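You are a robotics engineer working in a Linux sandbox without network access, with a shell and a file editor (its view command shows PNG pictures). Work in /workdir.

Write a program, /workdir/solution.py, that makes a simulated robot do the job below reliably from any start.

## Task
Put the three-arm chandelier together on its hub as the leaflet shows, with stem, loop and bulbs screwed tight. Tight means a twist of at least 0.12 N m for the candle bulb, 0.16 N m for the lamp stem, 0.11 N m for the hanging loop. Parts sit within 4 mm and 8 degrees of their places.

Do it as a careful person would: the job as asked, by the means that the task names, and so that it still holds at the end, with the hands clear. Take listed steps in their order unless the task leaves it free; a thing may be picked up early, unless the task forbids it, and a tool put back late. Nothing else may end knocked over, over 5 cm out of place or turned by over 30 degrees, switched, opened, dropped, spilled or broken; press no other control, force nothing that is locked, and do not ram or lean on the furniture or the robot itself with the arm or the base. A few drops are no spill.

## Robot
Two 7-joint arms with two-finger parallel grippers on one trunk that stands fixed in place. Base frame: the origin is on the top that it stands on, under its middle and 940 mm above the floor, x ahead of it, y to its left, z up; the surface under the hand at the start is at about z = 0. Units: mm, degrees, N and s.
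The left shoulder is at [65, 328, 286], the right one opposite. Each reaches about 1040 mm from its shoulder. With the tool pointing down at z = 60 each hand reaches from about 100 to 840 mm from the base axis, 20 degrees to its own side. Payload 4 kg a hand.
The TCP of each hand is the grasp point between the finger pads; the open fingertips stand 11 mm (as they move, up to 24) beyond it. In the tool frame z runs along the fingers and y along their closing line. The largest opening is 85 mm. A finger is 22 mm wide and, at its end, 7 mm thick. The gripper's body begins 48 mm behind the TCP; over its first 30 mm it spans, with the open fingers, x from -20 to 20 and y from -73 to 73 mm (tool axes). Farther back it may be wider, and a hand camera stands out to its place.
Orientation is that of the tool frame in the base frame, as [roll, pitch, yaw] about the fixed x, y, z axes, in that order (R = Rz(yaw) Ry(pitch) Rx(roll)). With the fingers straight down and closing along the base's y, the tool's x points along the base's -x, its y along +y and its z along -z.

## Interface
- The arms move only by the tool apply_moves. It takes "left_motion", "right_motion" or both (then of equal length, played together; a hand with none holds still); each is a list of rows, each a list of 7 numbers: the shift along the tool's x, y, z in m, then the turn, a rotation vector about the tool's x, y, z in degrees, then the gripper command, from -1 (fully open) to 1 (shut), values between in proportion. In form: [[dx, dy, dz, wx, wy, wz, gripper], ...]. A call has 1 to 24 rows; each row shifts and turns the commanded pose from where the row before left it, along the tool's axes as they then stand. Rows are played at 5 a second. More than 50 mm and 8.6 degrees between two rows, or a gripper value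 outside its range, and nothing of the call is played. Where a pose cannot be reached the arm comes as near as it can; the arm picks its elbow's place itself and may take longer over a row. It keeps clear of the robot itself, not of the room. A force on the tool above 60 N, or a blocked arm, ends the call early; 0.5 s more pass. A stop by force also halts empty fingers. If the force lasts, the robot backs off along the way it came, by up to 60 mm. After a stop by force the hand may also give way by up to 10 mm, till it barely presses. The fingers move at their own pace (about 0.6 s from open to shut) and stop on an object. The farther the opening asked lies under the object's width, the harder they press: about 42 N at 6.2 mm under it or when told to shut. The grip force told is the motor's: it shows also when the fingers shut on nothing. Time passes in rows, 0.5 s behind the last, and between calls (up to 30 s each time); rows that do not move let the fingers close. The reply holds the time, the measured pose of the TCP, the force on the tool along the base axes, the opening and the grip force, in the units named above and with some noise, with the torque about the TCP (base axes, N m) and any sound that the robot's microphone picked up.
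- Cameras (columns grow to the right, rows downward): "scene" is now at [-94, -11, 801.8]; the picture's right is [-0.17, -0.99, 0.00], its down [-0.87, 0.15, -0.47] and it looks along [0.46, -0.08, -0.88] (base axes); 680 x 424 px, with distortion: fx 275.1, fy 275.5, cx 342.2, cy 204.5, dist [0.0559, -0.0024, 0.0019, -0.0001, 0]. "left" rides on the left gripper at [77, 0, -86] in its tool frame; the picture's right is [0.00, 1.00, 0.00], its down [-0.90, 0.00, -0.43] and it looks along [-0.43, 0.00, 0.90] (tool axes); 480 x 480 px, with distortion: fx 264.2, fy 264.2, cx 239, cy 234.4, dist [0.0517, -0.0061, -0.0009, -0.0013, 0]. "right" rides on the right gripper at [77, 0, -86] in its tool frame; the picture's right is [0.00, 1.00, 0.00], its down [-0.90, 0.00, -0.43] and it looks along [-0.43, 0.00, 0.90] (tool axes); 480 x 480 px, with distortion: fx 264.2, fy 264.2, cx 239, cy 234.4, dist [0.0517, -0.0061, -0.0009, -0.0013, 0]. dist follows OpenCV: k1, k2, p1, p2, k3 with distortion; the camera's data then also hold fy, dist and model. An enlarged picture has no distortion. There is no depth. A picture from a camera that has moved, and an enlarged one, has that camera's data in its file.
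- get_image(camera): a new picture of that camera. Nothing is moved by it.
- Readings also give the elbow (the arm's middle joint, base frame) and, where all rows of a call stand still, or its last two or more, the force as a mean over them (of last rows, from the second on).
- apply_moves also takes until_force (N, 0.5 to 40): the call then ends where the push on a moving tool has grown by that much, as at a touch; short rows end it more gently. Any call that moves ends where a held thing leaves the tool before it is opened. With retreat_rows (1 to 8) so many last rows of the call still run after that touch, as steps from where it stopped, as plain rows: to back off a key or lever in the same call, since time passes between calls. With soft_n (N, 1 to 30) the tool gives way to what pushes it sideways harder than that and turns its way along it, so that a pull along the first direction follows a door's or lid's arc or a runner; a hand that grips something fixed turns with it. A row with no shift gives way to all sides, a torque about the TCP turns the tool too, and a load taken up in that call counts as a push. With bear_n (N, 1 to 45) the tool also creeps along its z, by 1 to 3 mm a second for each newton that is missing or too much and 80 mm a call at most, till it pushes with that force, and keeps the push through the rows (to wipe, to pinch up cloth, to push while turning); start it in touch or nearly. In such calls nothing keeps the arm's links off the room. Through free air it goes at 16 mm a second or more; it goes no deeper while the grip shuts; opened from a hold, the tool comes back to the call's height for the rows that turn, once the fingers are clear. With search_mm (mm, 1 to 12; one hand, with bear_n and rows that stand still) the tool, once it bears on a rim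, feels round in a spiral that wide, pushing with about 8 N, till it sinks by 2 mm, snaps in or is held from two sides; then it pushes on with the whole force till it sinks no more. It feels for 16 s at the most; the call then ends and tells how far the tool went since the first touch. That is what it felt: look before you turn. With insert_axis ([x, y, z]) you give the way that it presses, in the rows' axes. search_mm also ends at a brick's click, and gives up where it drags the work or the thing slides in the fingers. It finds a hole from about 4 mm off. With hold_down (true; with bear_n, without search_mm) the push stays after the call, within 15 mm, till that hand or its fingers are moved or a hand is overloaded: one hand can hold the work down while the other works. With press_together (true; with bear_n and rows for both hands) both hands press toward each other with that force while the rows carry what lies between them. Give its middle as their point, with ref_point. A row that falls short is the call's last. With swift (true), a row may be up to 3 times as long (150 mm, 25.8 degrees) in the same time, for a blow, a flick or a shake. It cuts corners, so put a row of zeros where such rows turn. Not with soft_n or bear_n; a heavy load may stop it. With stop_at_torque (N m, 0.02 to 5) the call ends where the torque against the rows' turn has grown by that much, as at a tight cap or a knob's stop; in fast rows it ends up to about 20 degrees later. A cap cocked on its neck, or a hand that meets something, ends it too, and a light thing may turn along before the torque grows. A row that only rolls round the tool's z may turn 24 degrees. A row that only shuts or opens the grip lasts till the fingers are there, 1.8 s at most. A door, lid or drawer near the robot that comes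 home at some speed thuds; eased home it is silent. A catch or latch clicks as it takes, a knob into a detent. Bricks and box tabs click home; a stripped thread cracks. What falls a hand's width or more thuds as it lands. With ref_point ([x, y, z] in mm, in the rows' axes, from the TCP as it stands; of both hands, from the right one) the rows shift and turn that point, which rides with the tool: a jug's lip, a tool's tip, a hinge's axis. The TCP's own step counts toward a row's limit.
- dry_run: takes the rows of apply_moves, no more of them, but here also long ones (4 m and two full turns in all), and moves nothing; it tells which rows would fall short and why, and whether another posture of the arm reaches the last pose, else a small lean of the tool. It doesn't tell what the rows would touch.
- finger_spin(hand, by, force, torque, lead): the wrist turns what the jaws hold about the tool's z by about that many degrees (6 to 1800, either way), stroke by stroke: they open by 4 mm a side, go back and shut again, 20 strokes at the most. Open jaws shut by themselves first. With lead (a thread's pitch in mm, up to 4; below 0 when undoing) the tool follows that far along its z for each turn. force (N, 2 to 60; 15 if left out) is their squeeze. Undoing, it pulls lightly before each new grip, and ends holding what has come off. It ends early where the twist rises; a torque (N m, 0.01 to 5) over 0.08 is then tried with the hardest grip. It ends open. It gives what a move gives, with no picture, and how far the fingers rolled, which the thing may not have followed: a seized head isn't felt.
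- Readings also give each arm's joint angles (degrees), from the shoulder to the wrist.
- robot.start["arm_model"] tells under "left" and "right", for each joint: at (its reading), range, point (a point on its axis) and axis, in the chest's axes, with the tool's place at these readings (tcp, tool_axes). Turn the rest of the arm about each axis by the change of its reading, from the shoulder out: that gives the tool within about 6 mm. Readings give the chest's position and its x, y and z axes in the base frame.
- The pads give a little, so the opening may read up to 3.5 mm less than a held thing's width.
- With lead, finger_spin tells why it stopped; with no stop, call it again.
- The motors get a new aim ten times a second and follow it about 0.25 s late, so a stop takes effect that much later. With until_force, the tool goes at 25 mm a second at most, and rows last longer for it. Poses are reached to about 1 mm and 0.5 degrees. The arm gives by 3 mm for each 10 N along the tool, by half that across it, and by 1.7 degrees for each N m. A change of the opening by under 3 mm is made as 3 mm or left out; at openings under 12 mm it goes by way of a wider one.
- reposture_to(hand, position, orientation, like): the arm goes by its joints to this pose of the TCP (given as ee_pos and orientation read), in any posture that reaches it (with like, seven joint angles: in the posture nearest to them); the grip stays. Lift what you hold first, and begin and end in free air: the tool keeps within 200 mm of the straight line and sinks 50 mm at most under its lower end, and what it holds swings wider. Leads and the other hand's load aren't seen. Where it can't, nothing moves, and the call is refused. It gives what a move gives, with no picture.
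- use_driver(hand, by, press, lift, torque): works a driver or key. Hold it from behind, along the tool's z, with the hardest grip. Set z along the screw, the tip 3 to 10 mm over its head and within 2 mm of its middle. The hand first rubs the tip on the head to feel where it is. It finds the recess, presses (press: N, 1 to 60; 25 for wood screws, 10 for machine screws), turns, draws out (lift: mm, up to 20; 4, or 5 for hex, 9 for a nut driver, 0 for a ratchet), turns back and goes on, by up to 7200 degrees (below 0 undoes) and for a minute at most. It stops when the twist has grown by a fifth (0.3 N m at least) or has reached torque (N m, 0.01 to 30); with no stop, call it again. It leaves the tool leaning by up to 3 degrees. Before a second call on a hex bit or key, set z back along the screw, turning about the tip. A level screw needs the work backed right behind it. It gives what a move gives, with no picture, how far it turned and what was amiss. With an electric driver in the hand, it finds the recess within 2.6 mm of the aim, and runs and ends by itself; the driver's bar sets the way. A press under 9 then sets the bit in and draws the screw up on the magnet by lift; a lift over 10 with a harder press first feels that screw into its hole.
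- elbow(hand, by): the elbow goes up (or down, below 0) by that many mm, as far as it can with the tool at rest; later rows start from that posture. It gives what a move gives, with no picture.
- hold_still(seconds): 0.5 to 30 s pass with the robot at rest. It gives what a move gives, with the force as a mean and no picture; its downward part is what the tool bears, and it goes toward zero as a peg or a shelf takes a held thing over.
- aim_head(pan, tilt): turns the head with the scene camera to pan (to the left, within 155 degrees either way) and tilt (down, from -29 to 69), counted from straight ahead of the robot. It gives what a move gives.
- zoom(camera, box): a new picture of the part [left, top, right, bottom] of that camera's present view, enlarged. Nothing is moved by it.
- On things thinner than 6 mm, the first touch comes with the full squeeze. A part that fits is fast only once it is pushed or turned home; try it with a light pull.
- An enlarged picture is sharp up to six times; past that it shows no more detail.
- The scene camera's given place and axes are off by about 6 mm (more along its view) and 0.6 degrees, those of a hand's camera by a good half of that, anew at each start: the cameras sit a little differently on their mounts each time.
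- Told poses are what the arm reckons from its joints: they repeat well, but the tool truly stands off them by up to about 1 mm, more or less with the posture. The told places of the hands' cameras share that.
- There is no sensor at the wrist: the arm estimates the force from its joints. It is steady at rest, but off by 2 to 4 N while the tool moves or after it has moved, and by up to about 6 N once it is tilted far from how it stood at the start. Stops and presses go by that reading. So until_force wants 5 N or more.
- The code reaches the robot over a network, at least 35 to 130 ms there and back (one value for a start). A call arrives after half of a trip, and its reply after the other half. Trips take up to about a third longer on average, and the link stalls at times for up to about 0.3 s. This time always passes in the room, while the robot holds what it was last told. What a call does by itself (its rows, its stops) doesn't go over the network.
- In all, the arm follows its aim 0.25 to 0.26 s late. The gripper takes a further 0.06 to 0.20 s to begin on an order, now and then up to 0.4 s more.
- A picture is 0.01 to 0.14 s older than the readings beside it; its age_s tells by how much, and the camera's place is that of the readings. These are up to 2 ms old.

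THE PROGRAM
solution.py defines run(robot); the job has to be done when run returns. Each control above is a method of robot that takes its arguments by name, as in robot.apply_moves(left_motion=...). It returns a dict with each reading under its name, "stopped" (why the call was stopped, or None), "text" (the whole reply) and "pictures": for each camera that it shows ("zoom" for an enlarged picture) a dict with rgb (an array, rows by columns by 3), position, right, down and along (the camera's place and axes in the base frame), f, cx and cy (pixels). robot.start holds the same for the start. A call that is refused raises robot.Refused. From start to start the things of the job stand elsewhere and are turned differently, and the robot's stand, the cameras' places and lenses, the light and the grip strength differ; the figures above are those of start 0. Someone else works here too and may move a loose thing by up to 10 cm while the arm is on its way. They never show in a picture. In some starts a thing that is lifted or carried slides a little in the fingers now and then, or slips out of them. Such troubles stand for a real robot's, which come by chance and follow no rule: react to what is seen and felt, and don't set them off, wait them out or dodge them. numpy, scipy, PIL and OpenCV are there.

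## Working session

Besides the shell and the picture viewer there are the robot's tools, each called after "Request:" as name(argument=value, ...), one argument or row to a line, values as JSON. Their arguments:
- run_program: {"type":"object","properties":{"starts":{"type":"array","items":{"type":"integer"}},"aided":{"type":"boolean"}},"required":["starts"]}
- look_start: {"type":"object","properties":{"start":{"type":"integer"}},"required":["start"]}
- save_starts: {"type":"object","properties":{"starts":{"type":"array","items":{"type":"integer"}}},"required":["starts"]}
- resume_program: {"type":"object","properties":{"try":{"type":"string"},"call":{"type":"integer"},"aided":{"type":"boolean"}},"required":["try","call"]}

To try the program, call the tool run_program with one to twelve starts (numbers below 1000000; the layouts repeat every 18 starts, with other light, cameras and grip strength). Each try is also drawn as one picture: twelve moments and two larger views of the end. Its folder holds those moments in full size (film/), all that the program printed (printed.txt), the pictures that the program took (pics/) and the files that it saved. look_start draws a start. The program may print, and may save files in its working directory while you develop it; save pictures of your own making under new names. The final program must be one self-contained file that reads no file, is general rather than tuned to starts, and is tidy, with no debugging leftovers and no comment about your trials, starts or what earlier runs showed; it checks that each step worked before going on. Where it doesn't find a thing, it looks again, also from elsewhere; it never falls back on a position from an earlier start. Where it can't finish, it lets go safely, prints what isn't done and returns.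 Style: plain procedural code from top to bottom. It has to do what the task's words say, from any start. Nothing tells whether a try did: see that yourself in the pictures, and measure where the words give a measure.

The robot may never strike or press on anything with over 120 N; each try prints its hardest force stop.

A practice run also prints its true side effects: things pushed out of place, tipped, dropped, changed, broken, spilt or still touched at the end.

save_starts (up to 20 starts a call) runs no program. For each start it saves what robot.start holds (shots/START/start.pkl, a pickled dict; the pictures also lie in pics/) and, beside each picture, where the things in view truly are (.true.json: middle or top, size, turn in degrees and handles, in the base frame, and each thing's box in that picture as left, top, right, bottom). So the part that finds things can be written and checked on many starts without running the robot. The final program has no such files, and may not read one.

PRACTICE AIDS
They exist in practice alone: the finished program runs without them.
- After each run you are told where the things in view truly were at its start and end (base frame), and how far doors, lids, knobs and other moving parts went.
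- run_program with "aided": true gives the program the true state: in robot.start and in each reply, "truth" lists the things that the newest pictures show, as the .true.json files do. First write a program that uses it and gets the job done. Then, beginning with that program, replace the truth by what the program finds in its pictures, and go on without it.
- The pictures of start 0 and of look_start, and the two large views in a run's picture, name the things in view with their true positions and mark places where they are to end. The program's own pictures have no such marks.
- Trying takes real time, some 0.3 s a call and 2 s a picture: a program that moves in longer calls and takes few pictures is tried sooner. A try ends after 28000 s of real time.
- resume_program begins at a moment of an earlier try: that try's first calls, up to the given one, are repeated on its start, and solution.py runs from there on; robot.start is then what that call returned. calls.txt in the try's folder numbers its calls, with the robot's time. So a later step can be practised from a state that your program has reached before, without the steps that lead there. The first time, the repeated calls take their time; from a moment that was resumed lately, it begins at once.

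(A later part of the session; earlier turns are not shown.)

Request:
run_program(
  starts=[125,17,15,138],
  aided=true,
)

```text
start 125: the program ran to its end; ended at 1712 s after 1299 calls; force stops 0; side effects: none; picture: runs/038_start125/film.png
truly, at the start (base frame, mm): lamp arm middle [100.0, 290.0, 14.0], turned -120.0 degrees; drip cup middle [177.0, -180.0, 12.0], turned 40.0 degrees; lamp arm middle [271.0, 64.0, 17.0], turned 8.0 degrees; drip cup middle [260.0, -246.0, 15.0], turned -92.0 degrees; candle sleeve middle [437.0, -187.0, 23.0], turned -117.0 degrees; lamp arm middle [335.0, 190.0, 21.0], turned 68.0 degrees; drip cup middle [473.0, -357.0, 15.0], turned 158.0 degrees; candle sleeve middle [313.0, -342.0, 32.0], turned -48.0 degrees; hub cover middle [146.0, 100.0, 17.0], turned 50.0 degrees; candle bulb middle [171.0, -249.0, 26.0], turned -8.0 degrees; candle bulb middle [302.0, -229.0, 26.0], turned 162.0 degrees; candle bulb middle [177.0, -316.0, 26.0], turned 55.0 degrees; lamp stem middle [445.0, -299.0, 25.0], turned -97.0 degrees; hanging loop middle [355.0, -447.0, 10.0], turned 87.0 degrees; lamp hub middle [307.0, -48.0, 73.0], turned -92.0 degrees; kettle lid middle [684.0, 434.0, 214.0], turned to -0.0 degrees (shut 0.0, open 82.0)
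truly, at the end (base frame, mm): lamp arm middle [343.0, -114.0, 100.0], turned -59.0 degrees; drip cup middle [365.0, -152.0, 96.0], turned -168.0 degrees; candle sleeve middle [105.0, -437.0, 23.0], turned 68.0 degrees; lamp arm middle [341.0, 9.0, 100.0], turned 61.0 degrees; drip cup middle [363.0, 48.0, 96.0], turned -74.0 degrees; candle sleeve middle [437.0, -187.0, 23.0], turned -117.0 degrees; lamp arm middle [235.0, -54.0, 100.0], turned -179.0 degrees; drip cup middle [190.0, -55.0, 96.0], turned -62.0 degrees; candle sleeve middle [313.0, -342.0, 32.0], turned -48.0 degrees; hub cover middle [307.0, -53.0, 98.0], turned 47.0 degrees; candle bulb middle [171.0, -249.0, 26.0], turned -8.0 degrees; candle bulb middle [302.0, -229.0, 26.0], turned 166.0 degrees; candle bulb middle [177.0, -316.0, 26.0], turned 55.0 degrees; lamp stem middle [445.0, -299.0, 25.0], turned -97.0 degrees; hanging loop middle [447.0, 101.0, 35.0], turned 0.0 degrees; mug middle [408.0, 579.0, 47.0], turned 108.0 degrees
truly, parts that move: kettle lid turns from 0 (shut) to 82 (open) degrees: -0 at the start, -0 to -0 on the way, -0 at the end; kettle switch turns from 0 (shut) to 14 (open) degrees: 0 at the start, 0 to 0 on the way, 0 at the end
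Setback: the loop has to be gripped in another way.
Setback: no hand can get at the loop.
Setback: the arm has slid in the fingers.
flipped cover True
Setback: the cup is not to be seen where it should be.
Setback: the cup is not to be seen where it should be.
Setback: the cup is not to be seen where it should be.
flipped cup False
Setback: the cover does not go onto its seat.
Setback: the cover does not go onto its seat.
Setback: the cover does not go onto its seat.
Setback: the cover has slid in the fingers.
Setback: the cover had to be put down.
cover True
cup True
cup True
cup True

start 17: the program ran to its end; ended at 1382 s after 1088 calls; force stops 0; side effects: none; picture: runs/038_start17/film.png
truly, at the start (base frame, mm): lamp arm middle [100.0, 290.0, 14.0], turned -120.0 degrees; drip cup middle [177.0, -180.0, 12.0], turned 41.0 degrees; lamp arm middle [271.0, 64.0, 17.0], turned 8.0 degrees; drip cup middle [260.0, -246.0, 15.0], turned -92.0 degrees; candle sleeve middle [437.0, -187.0, 23.0], turned -117.0 degrees; lamp arm middle [335.0, 191.0, 21.0], turned 68.0 degrees; drip cup middle [473.0, -357.0, 15.0], turned 158.0 degrees; candle sleeve middle [313.0, -342.0, 32.0], turned -48.0 degrees; hub cover middle [146.0, 100.0, 17.0], turned 50.0 degrees; candle bulb middle [171.0, -249.0, 26.0], turned -8.0 degrees; candle bulb middle [302.0, -229.0, 26.0], turned 162.0 degrees; candle bulb middle [177.0, -316.0, 26.0], turned 55.0 degrees; lamp stem middle [445.0, -299.0, 25.0], turned -97.0 degrees; hanging loop middle [356.0, -447.0, 10.0], turned 87.0 degrees; lamp hub middle [307.0, -48.0, 73.0], turned -92.0 degrees; lamp jig middle [307.0, -48.0, 26.0], turned -92.0 degrees
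truly, at the end (base frame, mm): lamp arm middle [342.0, -112.0, 100.0], turned -61.0 degrees; drip cup middle [363.0, -152.0, 96.0], turned -166.0 degrees; candle sleeve middle [106.0, -437.0, 23.0], turned 68.0 degrees; lamp arm middle [345.0, 10.0, 100.0], turned 59.0 degrees; drip cup middle [369.0, 49.0, 96.0], turned -47.0 degrees; candle sleeve middle [437.0, -187.0, 23.0], turned -117.0 degrees; lamp arm middle [237.0, -49.0, 100.0], turned 179.0 degrees; drip cup middle [192.0, -48.0, 96.0], turned -59.0 degrees; candle sleeve middle [313.0, -342.0, 32.0], turned -48.0 degrees; hub cover middle [308.0, -51.0, 98.0], turned 129.0 degrees; candle bulb middle [171.0, -249.0, 26.0], turned -8.0 degrees; candle bulb middle [302.0, -228.0, 26.0], turned 166.0 degrees; candle bulb middle [177.0, -316.0, 26.0], turned 55.0 degrees; lamp stem middle [445.0, -299.0, 25.0], turned -97.0 degrees; hanging loop middle [446.0, 102.0, 35.0], turned 0.0 degrees; mug middle [408.0, 579.0, 47.0], turned 108.0 degrees
truly, parts that move: kettle lid turns from 0 (shut) to 82 (open) degrees: -0 at the start, -0 to -0 on the way, -0 at the end; kettle switch turns from 0 (shut) to 14 (open) degrees: 0 at the start, 0 to 0 on the way, 0 at the end
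Setback: the arm has slid in the fingers.
flipped cover True
Setback: the cup is not to be seen where it should be.
Setback: the cup is not to be seen where it should be.
Setback: the cup is not to be seen where it should be.
flipped cup False
cover True
Setback: the cup slipped out of the fingers.
cup True
cup True
cup True

start 15: the program ran to its end; ended at 1124 s after 906 calls; force stops 0; side effects: none; picture: runs/038_start15/film.png
truly, at the start (base frame, mm): lamp arm middle [128.0, 72.0, 10.0], turned 90.0 degrees; drip cup middle [221.0, -293.0, 15.0], turned -92.0 degrees; candle sleeve middle [218.0, -368.0, 32.0], turned -92.0 degrees; lamp arm middle [316.0, 135.0, 19.0], turned 140.0 degrees; drip cup middle [322.0, -361.0, 15.0], turned 61.0 degrees; candle sleeve middle [243.0, -229.0, 23.0], turned 3.0 degrees; lamp arm middle [445.0, 30.0, 15.0], turned 93.0 degrees; drip cup middle [399.0, -299.0, 15.0], turned -92.0 degrees; candle sleeve middle [500.0, -390.0, 32.0], turned -80.0 degrees; hub cover middle [492.0, 41.0, 17.0], turned -124.0 degrees; candle bulb middle [406.0, -357.0, 26.0], turned 137.0 degrees; candle bulb middle [495.0, -449.0, 26.0], turned 175.0 degrees; lamp stem middle [542.0, -290.0, 23.0], turned 54.0 degrees; hanging loop middle [410.0, -498.0, 9.0], turned 86.0 degrees; lamp leaflet middle [709.0, -355.0, 184.0], turned -92.0 degrees; lamp hub middle [357.0, -98.0, 73.0], turned -92.0 degrees
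truly, at the end (base frame, mm): lamp arm middle [388.0, -163.0, 100.0], turned -61.0 degrees; drip cup middle [239.0, -98.0, 96.0], turned 158.0 degrees; candle sleeve middle [218.0, -368.0, 32.0], turned -92.0 degrees; lamp arm middle [284.0, -99.0, 100.0], turned 179.0 degrees; drip cup middle [410.0, -202.0, 96.0], turned -148.0 degrees; candle sleeve middle [243.0, -229.0, 23.0], turned 3.0 degrees; lamp arm middle [392.0, -41.0, 100.0], turned 59.0 degrees; drip cup middle [415.0, -2.0, 96.0], turned -97.0 degrees; candle sleeve middle [500.0, -390.0, 32.0], turned -80.0 degrees; hub cover middle [354.0, -100.0, 98.0], turned 2.0 degrees; candle bulb middle [141.0, -425.0, 17.0], turned -104.0 degrees; candle bulb middle [406.0, -357.0, 26.0], turned 137.0 degrees; candle bulb middle [495.0, -449.0, 26.0], turned 175.0 degrees; lamp stem middle [542.0, -290.0, 23.0], turned 54.0 degrees; hanging loop middle [297.0, 53.0, 35.0], turned 1.0 degrees; mug middle [458.0, 529.0, 47.0], turned 108.0 degrees
truly, parts that move: kettle lid turns from 0 (shut) to 82 (open) degrees: -0 at the start, -0 to -0 on the way, -0 at the end; kettle switch turns from 0 (shut) to 14 (open) degrees: 0 at the start, 0 to 0 on the way, 0 at the end
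flipped cover True
Setback: the cup has slid in the fingers.
Setback: the cup has slid in the fingers.
Setback: the cup is not to be seen where it should be.
flipped cup False
cover True
cup True
cup True
cup True

start 138: the program ran to its end; ended at 1768 s after 1334 calls; force stops 0; side effects: none; picture: runs/038_start138/film.png
truly, at the start (base frame, mm): lamp arm middle [352.0, 298.0, 19.0], turned 109.0 degrees; drip cup middle [191.0, -138.0, 14.0], turned 138.0 degrees; candle sleeve middle [176.0, -281.0, 32.0], turned 163.0 degrees; lamp arm middle [468.0, 232.0, 19.0], turned 100.0 degrees; drip cup middle [282.0, -214.0, 15.0], turned 15.0 degrees; candle sleeve middle [270.0, -101.0, 13.0], turned 178.0 degrees; lamp arm middle [598.0, 207.0, 12.0], turned 125.0 degrees; drip cup middle [422.0, -178.0, 15.0], turned 68.0 degrees; candle sleeve middle [525.0, -249.0, 32.0], turned -18.0 degrees; hub cover middle [193.0, 193.0, 17.0], turned 165.0 degrees; candle bulb middle [265.0, -373.0, 26.0], turned 37.0 degrees; candle bulb middle [439.0, -369.0, 26.0], turned -84.0 degrees; candle bulb middle [355.0, -346.0, 26.0], turned -40.0 degrees; lamp stem middle [528.0, -319.0, 25.0], turned -70.0 degrees; hanging loop middle [178.0, -368.0, 15.0], turned 50.0 degrees; tumbler middle [482.0, 458.0, 46.0], turned -92.0 degrees
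truly, at the end (base frame, mm): lamp arm middle [289.0, 2.0, 100.0], turned 179.0 degrees; drip cup middle [417.0, -101.0, 96.0], turned -86.0 degrees; candle sleeve middle [176.0, -281.0, 32.0], turned 163.0 degrees; lamp arm middle [395.0, -61.0, 100.0], turned -61.0 degrees; drip cup middle [244.0, 3.0, 96.0], turned 4.0 degrees; candle sleeve middle [270.0, -101.0, 13.0], turned 178.0 degrees; lamp arm middle [397.0, 62.0, 100.0], turned 59.0 degrees; drip cup middle [420.0, 101.0, 96.0], turned 174.0 degrees; candle sleeve middle [525.0, -249.0, 32.0], turned -18.0 degrees; hub cover middle [361.0, 0.0, 98.0], turned -50.0 degrees; candle bulb middle [265.0, -373.0, 26.0], turned 37.0 degrees; candle bulb middle [439.0, -369.0, 26.0], turned -84.0 degrees; candle bulb middle [355.0, -346.0, 26.0], turned -40.0 degrees; lamp stem middle [528.0, -319.0, 25.0], turned -70.0 degrees; hanging loop middle [316.0, 152.0, 17.0], turned -89.0 degrees; mug middle [458.0, 629.0, 47.0], turned 108.0 degrees
truly, parts that move: kettle lid turns from 0 (shut) to 82 (open) degrees: -0 at the start, -0 to -0 on the way, -0 at the end
Setback: the loop has to be gripped in another way.
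Setback: the hands cannot meet at the loop.
Setback: the hands cannot meet at the loop.
Setback: the hands cannot meet at the loop.
Setback: the hands cannot meet at the loop.
Setback: the hands cannot meet at the loop.
Setback: the arm has slid in the fingers.
Setback: the arm has slid in the fingers.
flipped cover True
Setback: the cup is not to be seen where it should be.
Setback: the cup is not to be seen where it should be.
Setback: the cup is not to be seen where it should be.
flipped cup False
Setback: the cover does not go onto its seat.
Setback: the cover does not go onto its seat.
Setback: the cover does not go onto its seat.
Setback: the cover does not go onto its seat.
Setback: the cover had to be put down.
cover True
Setback: the cup slipped out of the fingers.
Setback: the cup has slid in the fingers.
cup True
cup True
cup True
```

```bash
cd /workdir && ls && wc -l src/*.py && cat build.sh && cat exp7.py && cat lg.sh
```

```text
base0.py
build.sh
builds.py
dev.py
devtail.py
ed.py
exp0.py
exp1.py
exp2.py
exp3.py
exp4.py
exp5.py
exp6.py
exp7.py
ins.py
keep
lg.sh
mont.py
par.sh
pics
pv.py
runs
scr.py
seq.py
shapefit.py
shots
show.py
sm.py
solution.py
src
start0
t1.py
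t10.py
t11.py
t12.py
t2.py
t3.py
t4.py
t5.py
t6.py
t7.py
t8.py
t9.py
tmp
   75 src/00_head.py
   54 src/10_shapes.py
  184 src/12_solid.py
   53 src/14_hand.py
  147 src/20_fit.py
  173 src/22_match.py
  206 src/30_robot.py
  192 src/40_grips.py
  109 src/50_moves.py
  157 src/55_survey.py
  229 src/60_pick.py
  182 src/70_mount.py
   39 src/90_run.py
 1800 total
#!/bin/bash
# build.sh            -> final;   build.sh dev [exp.py] -> with logging
cd /workdir; cat src/*.py > solution.py
if [ -n "$1" ]; then cat devtail.py >> solution.py; shift; for f in "$@"; do cat $f >> solution.py; done; fi
python3 -c "import ast;ast.parse(open('/workdir/solution.py').read())"

def loop_test():
    if not holder():
        if link['stale'] or not known('loose','loop'): survey()
        pick(known('loose','loop'))
    hand_over(holder())
def flip(kind):
    def a():
        if not holder():
            if link['stale'] or not known('loose',kind): survey()
            pick(known('loose',kind))
    if not persist(4,a): return
    part=hands[holder()]['load']; keep=REVERSIBLE.pop(kind); F=shift(0,0,2*keep[0])@turn(X,180)
    part['grip']=F@part['grip']
    ok=persist(3,lambda: hand_over(holder()) if holder() else None)
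    REVERSIBLE[kind]=keep
    if holder():
        part['grip']=F@part['grip']; persist(2,put_down,holder())
    note('FLIPPED',kind,ok); print('flipped',kind,ok)
_pof=put_on_floor
def put_on_floor(part,view):
    note('FLOOR',part['kind'],'%.1f'%above_floor(part['kind'],part['pose'],bodies(part)),rpy(part['pose']).round())
    _pof(part,view)
    _pk.dump((hands,things,cameras,link['area'],_n[0]),open('state%d.pkl'%_n[0],'wb'))
def run(robot):
    connect(robot)
    persist(3, get_bearings)
    persist(6, loop_test); persist(2, finish)
    for k in range(3): persist(8, add_part, 'arm')
    flip('cover'); flip('cup')
    for kind in ('cover','cup','cup','cup'): print(kind, persist(6, add_part, kind))
    persist(3, finish)
#!/bin/bash
# lg.sh RUN [from to] : log without the move lines (or with them between two call numbers)
f=/workdir/runs/$1/log.txt
if [ -z "$2" ]; then grep -v '\]    \. \(apply\|repost\)' $f; else awk -v a=$2 -v b=$3 '{n=substr($1,2)+0; if(n>=a&&n<=b)print}' $f | sed 's/apply_moves //; s/_motion//; s/  */ /g'; fi
```

```bash
cd /workdir && cat src/00_head.py src/90_run.py
```

```text
"""Puts the three-arm chandelier together on its hub, in the order of the leaflet.

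Parts are found and measured by fitting their known outlines to the edges in pictures from
several sides. Lying parts are passed from hand to hand to get them upright. Lengths are in mm,
angles in degrees, and poses are 4 x 4 matrices in the base frame unless they are named otherwise.
"""
import heapq
from collections import Counter
from functools import lru_cache
from itertools import accumulate, count, permutations, product

import cv2
import numpy as np
from scipy.spatial import ConvexHull
from scipy.spatial.transform import Rotation

# ---------------------------------------------------------------- poses

X, Y, Z = np.eye(3)


def unit(v):
    return v / np.maximum(np.linalg.norm(v, axis=-1, keepdims=True), 1e-9)


def pose(rotation=np.eye(3), place=(0, 0, 0)):
    T = np.eye(4)
    T[:3, :3], T[:3, 3] = rotation, place
    return T


def shift(x, y, z):
    return pose(place=(x, y, z))


def turn(axis, angle):
    return pose(cv2.Rodrigues(np.radians(angle) * np.asarray(axis, float))[0])


def twist(v):
    """The pose made by a shift v[:3] and a rotation vector v[3:] in radians."""
    return pose(cv2.Rodrigues(np.array(v[3:], float))[0], v[:3])


def inverse(T):
    return pose(T[:3, :3].T, -T[:3, :3].T @ T[:3, 3])


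def carry(T, points):
    return np.asarray(points, float) @ T[:3, :3].T + T[:3, 3]


def frame(z, x, place=(0, 0, 0)):
    """The pose with this z axis whose x axis comes nearest to x."""
    z = unit(np.asarray(z, float))
    y = unit(np.cross(z, x))
    return pose(np.stack([np.cross(y, z), y, z], 1), place)


def angle_between(a, b):
    return np.degrees(np.arccos(np.clip(unit(a) @ unit(b), -1, 1)))


def apart(A, B):
    """Distance and angle between two poses."""
    cosine = (np.trace(A[:3, :3].T @ B[:3, :3]) - 1) / 2
    return np.linalg.norm(A[:3, 3] - B[:3, 3]), np.degrees(np.arccos(np.clip(cosine, -1, 1)))


def between(A, B, share):
    """The pose a share of the way from A to a pose B that is near it."""
    mixed = A * (1 - share) + B * share
    return frame(mixed[:3, 2], mixed[:3, 0], mixed[:3, 3])


# ---------------------------------------------------------------- the job

def holder():
    return next((hand for hand in HANDS if hands[hand]["load"]), None)


def add_part(kind):
    """Takes the next part of this kind from wherever it now is to its place in the lamp."""
    if not holder():
        if link["stale"] or not known("loose", kind):
            survey()
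        if not known("loose", kind):
            raise Trouble(f"no loose {kind} is to be seen")
        pick(known("loose", kind))
    part = hands[holder()]["load"]
    upright = ready(part["kind"], part["grip"], part["width"])
    part["setbacks"] += 1
    if part["kind"] != kind or part["setbacks"] > 3 or not (upright or takers(kind, part["grip"], part["width"])):
        put_down(holder())
        raise Trouble(f"the {part['kind']} had to be put down")
    if not upright:
        hand_over(holder())
    mount(holder())


def finish():
    if holder():
        put_down(holder())
    clear_hands()


def run(robot):
    connect(robot)
    to_do = list(PARTS)
    if persist(3, get_bearings):
        while to_do and persist(14, add_part, to_do[0]):
            to_do.pop(0)
    persist(3, finish)
    print(f"Not done, these parts are not fitted: {', '.join(to_do)}." if to_do else "The chandelier is assembled.")
```

```bash
cd /workdir && cat src/10_shapes.py src/12_solid.py src/14_hand.py
```

```text
# ---------------------------------------------------------------- the parts' shapes
# Each part has z up as it sits in the lamp, and its origin on the axis by which it is joined.
# ("round", x, profile): the (radius, z) profile turned about the upright through (x, 0).
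# ("tube", radius, path): a round bar along an (x, z) path.  ("box", low corner, high corner).
# ("marks", corners): a line that is seen on the surface.

RING = [(15.1 * np.sin(a), 33.0 + 15.1 * np.cos(a)) for a in np.linspace(0, 2 * np.pi, 17)]
SLOT_RADIUS = 19.0
SOCKET_X = 96.0
SLOT = [(SLOT_RADIUS + a * 4.13, b * 4.13, 0) for a, b in ((1, 1), (-1, 1), (-1, -1), (1, -1), (1, 1))]
SHAPES = {
    "hub": [("round", 0, [(0, -28), (28, -28), (29, -26), (29, -1.9), (28, 0), (4.85, 0), (4.85, 38.3), (4, 40),
                          (0, 40)])]
           + [("marks", carry(turn(Z, a), SLOT)) for a in (0, 120, 240)],
    "arm": [("box", (-4, -4, -20), (4, 4, 0)), ("box", (-9, -6.9, 0), (9.3, 6.9, 7.8)),
            ("tube", 3.5, [(9.5, 4), (19, 3.8), (27.3, 0.4), (35.9, -8.1), (47, -16.5), (61.7, -19.7), (77, -16.1),
                           (89.8, -8), (94.5, -0.7)]),
            ("round", SOCKET_X, [(0, 0.8), (4, 0.8), (15, 6), (15, 9), (9.45, 9), (9.45, 59), (8.2, 61), (6.3, 61),
                                 (6.3, 46), (0, 46)])],
    "cover": [("round", 0, [(5.55, 0), (29, 0), (29, 9), (22, 13), (12, 15.5), (5.55, 16), (5.55, 0)])],
    "stem": [("round", 0, [(0, 20), (5.2, 20), (5.2, 0), (12.8, 0), (12.7, 4), (10.1, 11.6), (9.9, 21.4), (16, 33),
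                           (15.9, 53.6), (8, 72.7), (8, 90.3), (11, 96.5), (10.9, 100.2), (3.7, 100.2), (3.7, 111),
                           (2.8, 112), (0, 112)])],
    "loop": [("round", 0, [(0, 13), (4.35, 13), (4.35, 0), (12, 0), (11.9, 8), (8.5, 14.7), (5.4, 18.2), (0, 18.2)]),
             ("tube", 3.45, RING)],
    "cup": [("round", 0, [(10.1, 0), (26, 0), (26, 13), (23.3, 13), (23.3, 3.5), (10.1, 3.5), (10.1, 0)])],
    "sleeve": [("round", 0, [(10.05, 0), (13.45, 0), (13.45, 46), (10.05, 46), (10.05, 0)])],
    "bulb": [("round", 0, [(0, 0), (2.5, 0), (5.6, 3), (5.6, 14), (9, 14), (10.5, 18), (11.5, 25), (15.5, 34),
                           (17.5, 44), (17.2, 53), (14, 66), (8, 79), (2.5, 86), (0, 86)])],
}
# The two boards with their holders, and the hub's jig, as boxes: x, y, length, width, bottom, top.
STANDS = {
    "arm board": [(0, 0, 265, 360, 0, 8.5)] + [(x, y, length, 24, 8.5, top) for y in (-105, 0, 105)
                                               for x, length, top in ((-87.5, 24, 40.5), (-25.5, 20, 17))],
    "trim board": [(0, 0, 235, 360, 0, 8.5), (-67.5, 130, 9, 9, 8.5, 22.5)]
                  + [(80.5, y, 30, 30, 8.5, 26.5) for y in (-133, -44.5, 44.5)],
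    "jig": [(0, 0, 130, 130, 0, 10), (0, 0, 70, 70, 10, 52)],
}
SHAPES.update({kind: [("box", (x - a / 2, y - b / 2, bottom), (x + a / 2, y + b / 2, top))
                      for x, y, a, b, bottom, top in boxes] for kind, boxes in STANDS.items()})
# Things that may stand near the work and are only kept clear of: a line that shows, and sections from the foot up.
CIRCLE = np.array([(np.cos(a), np.sin(a), 0) for a in np.linspace(0, 2 * np.pi, 25)])
EDGE = np.array([150 * Y, -150 * Y])
BYSTANDERS = {
    "leaflet": ([(80, 150, 143), *EDGE + 5 * Z, (80, -150, 143)], [EDGE - 2 * X, EDGE + (205, 0, 375)]),
    "bowl": (130.5 * CIRCLE + 95 * Z, [65 * CIRCLE, 112 * CIRCLE + 45 * Z, 135 * CIRCLE + 100 * Z]),
    "beaker": (39 * CIRCLE + 93 * Z, [39 * CIRCLE, 45 * CIRCLE + 102 * Z]),
}
SHAPES.update({kind: [("marks", line)] for kind, (line, _) in BYSTANDERS.items()})
PARTS = ["arm"] * 3 + ["cover", "stem", "loop"] + ["cup"] * 3 + ["sleeve"] * 3 + ["bulb"] * 3
FLAT = ("arm", "loop")
RINGS = ("cover", "cup", "sleeve")


def along(path, step):
    """Evenly spread points on a path, with its direction at each."""
    points, ways = [], []
    path = np.asarray(path, float)
    for a, b in zip(path[:-1], path[1:]):
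        n = int(np.linalg.norm(b - a) / step + 0.6)
        points += [a + (b - a) * (k + 0.5) / n for k in range(n)]
        ways += [unit(b - a)] * n
    return np.array(points), np.array(ways)


def path_distance(u, v, path):
    """Distance from plane points to a path, and whether the closed path encloses them."""
    distance, inside = np.full(u.shape, 1e6, np.float32), np.zeros(u.shape, bool)
    for (a, b), (c, d) in zip(path[:-1], path[1:]):
        if a == 0 and c == 0:
            continue
        s = np.clip(((u - a) * (c - a) + (v - b) * (d - b)) / ((c - a) ** 2 + (d - b) ** 2), 0, 1)
        distance = np.minimum(distance, np.hypot(u - a - s * (c - a), v - b - s * (d - b)))
        if b != d:
            inside ^= ((b > v) != (d > v)) & (u < a + (v - b) * (c - a) / (d - b))
    return distance, inside


def box_distance(points, low, high):
    out = np.maximum(np.asarray(low) - points, points - np.asarray(high))
    return np.linalg.norm(np.maximum(out, 0), axis=-1) + np.minimum(out.max(-1), 0)


def box_edges(low, high):
    picks = [np.array(p) for p in np.ndindex(2, 2, 2)]
    return [(np.where(p, high, low), np.where(q, high, low)) for p in picks for q in picks
            if (q >= p).all() and (q - p).sum() == 1]


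def surface_distance(kind, points):
    """Signed distance from points in a part's frame to its surface."""
    x, y, z = np.moveaxis(points, -1, 0)
    nearest = np.full(x.shape, 1e6)
    for form, *size in SHAPES[kind]:
        if form == "round":
            distance, inside = path_distance(np.hypot(x - size[0], y), z, size[1])
            nearest = np.minimum(nearest, np.where(inside, -distance, distance))
        elif form == "tube":
            nearest = np.minimum(nearest, np.hypot(path_distance(x, z, size[1])[0], y) - size[0])
        elif form == "box":
            nearest = np.minimum(nearest, box_distance(points, *size))
    return nearest


@lru_cache(None)
def bounds(kind):
    corners = []
    for form, *size in SHAPES[kind]:
        if form == "round":
            corners += [(size[0] + s * r, s * r, z) for r, z in size[1] for s in (-1, 1)]
        elif form == "tube":
            corners += [np.array([x, 0, z]) + s * size[0] for x, z in size[1] for s in (-1, 1)]
        else:
            corners += size if form == "box" else list(size[0])
    return np.min(corners, 0).astype(float), np.max(corners, 0).astype(float)


@lru_cache(None)
def voxels(kind):
    """The inside of a part on a grid of half millimetres, and the grid's first point."""
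    low, high = bounds(kind)
    xs, ys, zs = (np.arange(a - 1, b + 1.2, 0.5, dtype=np.float32) for a, b in zip(low, high))
    slabs = [surface_distance(kind, np.stack(np.meshgrid(part, ys, zs, indexing="ij"), -1)) < -0.45
             for part in np.array_split(xs, len(xs) // 4)]
    return np.concatenate(slabs), low - 1


@lru_cache(None)
def samples(kind, step):
    """The points from which a part's outline is drawn.

    creases: point, direction and the normals of both faces (opposed where the edge always shows);
    walls: x of the axis, radius, z and the profile's direction; bars: point, direction, radius.
    """
    creases, walls, bars = [np.zeros((0, 12))], [np.zeros((0, 5))], [np.zeros((0, 7))]
    for form, *size in SHAPES[kind]:
        lines = []
        if form == "round":
            profile = np.array(size[1], float)
            points, ways = along(profile, step)
            walls.append(np.c_[np.full(len(points), size[0]), points, ways][ways[:, 1] > 0.05])
            ways = unit(np.diff(profile, axis=0))
            for (r, z), before, after in zip(profile[1:], ways, np.roll(ways, -1, 0)):
                a = np.linspace(0, 2 * np.pi, int(2 * np.pi * r / step), endpoint=False)
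                out = np.stack([np.cos(a), np.sin(a), 0 * a], 1)
                first, second = (out * way[1] - Z * way[0] for way in (before, after))
                creases.append(np.c_[out * r + (size[0], 0, z), np.cross(Z, out), first,
                                     -first if before @ after < 0.75 else second])
        elif form == "tube":
            points, ways = along([(x, 0, z) for x, z in size[1]], step)
            bars.append(np.c_[points, ways, np.full(len(points), size[0])])
        elif form == "box":
            lines = box_edges(*size)
        else:
            lines = size
        for line in lines:
            points, ways = along(line, step)
            if len(points):
                creases.append(np.c_[points, ways, np.tile([1, 1, 1, -1, -1, -1], (len(points), 1))])
    return np.concatenate(creases), np.concatenate(walls), np.concatenate(bars)


def hidden_by_boxes(boxes, points, eye):
    way = (eye - points + 1e-9)[:, None]
    a, b = (boxes[:, 0] - points[:, None]) / way, (boxes[:, 1] - points[:, None]) / way
    return (np.minimum(np.maximum(a, b).min(2), 1) > np.maximum(np.minimum(a, b).max(2), 0)).any(1)


def hidden_by(kind, points, eye):
    """Which points a part hides from an eye; all in the part's frame."""
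    if kind in BYSTANDERS:
        return np.zeros(len(points), bool)
    if kind in STANDS:
        return hidden_by_boxes(np.array([box[1:] for box in SHAPES[kind]]) + [[0.3], [-0.3]], points, eye)
    filled, first = voxels(kind)
    low, high = bounds(kind)
    way = unit(eye - points) + 1e-9
    a, b = (low - points) / way, (high - points) / way
    enter, leave = np.maximum(np.minimum(a, b).max(1), 0), np.maximum(a, b).min(1)
    hidden = leave > enter
    if hidden.any():
        depth = enter[hidden, None] + (leave - enter)[hidden, None] * np.linspace(0.05, 1, 36) ** 1.5
        cell = np.rint((points[hidden, None] + depth[..., None] * way[hidden, None] - first) * 2)
        cell = np.clip(cell, 0, np.array(filled.shape) - 1).astype(int)
        hidden[hidden.copy()] = filled[cell[..., 0], cell[..., 1], cell[..., 2]].any(1)
    return hidden


def outline(kind, eye, step):
    """Points and directions of the edges that an eye sees on a part; all in the part's frame."""
    creases, walls, bars = samples(kind, step)
    sight = eye - creases[:, :3]
    found = [creases[(sight * creases[:, 6:9]).sum(1) * (sight * creases[:, 9:]).sum(1) <= 0, :6]]
    x, r, z, dr, dz = walls.T
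    cosine = (r - dr / dz * (z - eye[2])) / np.maximum(np.hypot(eye[0] - x, eye[1]), 1e-6)
    aside = unit(np.cross(bars[:, 3:6], eye - bars[:, :3])) * bars[:, 6:]
    for side in (-1, 1):
        a = np.arctan2(eye[1], eye[0] - x) + side * np.arccos(np.clip(cosine, -1, 1))
        c, s = np.cos(a), np.sin(a)
        found.append(np.stack([x + r * c, r * s, z, dr * c, dr * s, dz], 1)[abs(cosine) < 0.95])
        found.append(np.c_[bars[:, :3] + side * aside, bars[:, 3:6]])
    found = np.concatenate(found)
    found = found[abs((unit(eye - found[:, :3]) * found[:, 3:]).sum(1)) < 0.96]
    found = found[~hidden_by(kind, found[:, :3], eye)]
    return found[:, :3], found[:, 3:]


def middle(kind, T):
    return carry(T, np.mean(bounds(kind), 0))


@lru_cache(None)
def skin(kind):
    """Points spread over a part's surface, or over a stand's edges and the tops of its blocks."""
    if kind in BYSTANDERS:
        sections = BYSTANDERS[kind][1]
        return np.concatenate([along(line, 7)[0] for low, high in zip(sections, sections[1:])
                               for line in np.linspace(low, high, int((high - low)[0, 2] / 6))])
    creases, walls, bars = samples(kind, 4.0)
    points = [creases[:, :3]]
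    for x, r, z, _, _ in walls:
        a = np.linspace(0, 2 * np.pi, int(r * 1.3) + 3, endpoint=False)
        points.append(np.c_[x + r * np.cos(a), r * np.sin(a), z + 0 * a])
    for a in np.arange(6) * np.pi / 3:
        points.append(bars[:, :3] + bars[:, 6:] * (np.cos(a) * Y + np.sin(a) * np.cross(bars[:, 3:6], Y)))
    for x, y, length, width, _, top in STANDS.get(kind, [])[1:]:
        face = np.mgrid[x - length / 2:x + length / 2:6, y - width / 2:y + width / 2:6, top:top + 1]
        points.append(face.reshape(3, -1).T)
    return np.concatenate(points)


def gap(kind, T, other_kind, other_pose):
    """The least distance between a part and another thing; below zero where they overlap."""
    points = carry(inverse(other_pose) @ T, skin(kind))
    rough = box_distance(points, *bounds(other_kind))
    return rough.min() if rough.min() > 15 else surface_distance(other_kind, points[rough < 25]).min()


# ---------------------------------------------------------------- the robot's shape

LIMB_RADIUS = 52.0


def fingertip(width):
    """How far the fingertips stand beyond the TCP at this opening."""
    return np.sqrt(57.5 ** 2 - (width / 2 - 5.5) ** 2) - 33


@lru_cache(200)
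def hand_boxes(width):
    """The hand as boxes (low corner, high corner) in the tool frame: pads first, cameras last."""
    y, tip = width / 2, fingertip(width)
    finger = [((-11, y, tip - 38), (11, y + 7, tip)), ((-8, y + 6, tip - 45), (8, y + 13.5, tip - 6)),
              ((-19, y, -75), (19, y + 15, tip - 37)), ((-14, y + 12, -80), (14, y + 33, tip - 43)),
              ((-14, 20, -95), (14, 62 + width / 8, -52 + width / 8))]
    pairs = [box for (a, b, c), (d, e, f) in finger for box in (((a, b, c), (d, e, f)), ((a, -e, c), (d, -b, f)))]
    return np.array(pairs + [((-20, -43, -104), (20, 43, -48)), ((-38, -27, -260), (38, 27, -101)),
                             ((-27, -38, -260), (27, 38, -101)), ((-58, -18, -121), (-30, 18, -82)),
                             ((30, -46, -170), (80, 46, -136)), ((60, -20, -118), (100, 20, -82))], float)


@lru_cache(200)
def hand_skin(width, step):
    """Points along the edges of the hand's boxes."""
    return np.unique(np.concatenate([np.linspace(a, b, int(np.linalg.norm(b - a) / step) + 2)
                                     for box in hand_boxes(width) for a, b in box_edges(*box)]), axis=0)


def hand_gap(tool, width, points, back=0.0):
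    """How near the points come to a hand that backs off this far; all but its fingertips get 2 mm more room."""
    boxes = hand_boxes(width)
    low, high = boxes[:, 0] - back * Z, boxes[:, 1]
    points = carry(inverse(tool), points)
    points = points[((points > low.min(0) - 25) & (points < high.max(0) + 25)).all(1)]
    return (box_distance(points[:, None], low, high) - 2 * (np.arange(len(boxes)) > 3)).min(initial=25)


def hidden_by_hand(width, points, eye):
    """Which points a hand hides from an eye; all in the tool frame."""
    boxes = hand_boxes(width) + np.array([[-1.0], [1.0]])
    return hidden_by_boxes(boxes[box_distance(eye, boxes[:, 0], boxes[:, 1]) > 5], points, eye)


def hidden_by_limbs(limbs, points, eye):
    """Which points the arms hide from an eye, given points along their middles."""
    limbs = limbs - eye
    depth = unit(points - eye) @ limbs.T
    return (((limbs ** 2).sum(1) - depth ** 2 < LIMB_RADIUS ** 2) & (depth > 0)
            & (depth < np.linalg.norm(points - eye, axis=1, keepdims=True))).any(1)
```

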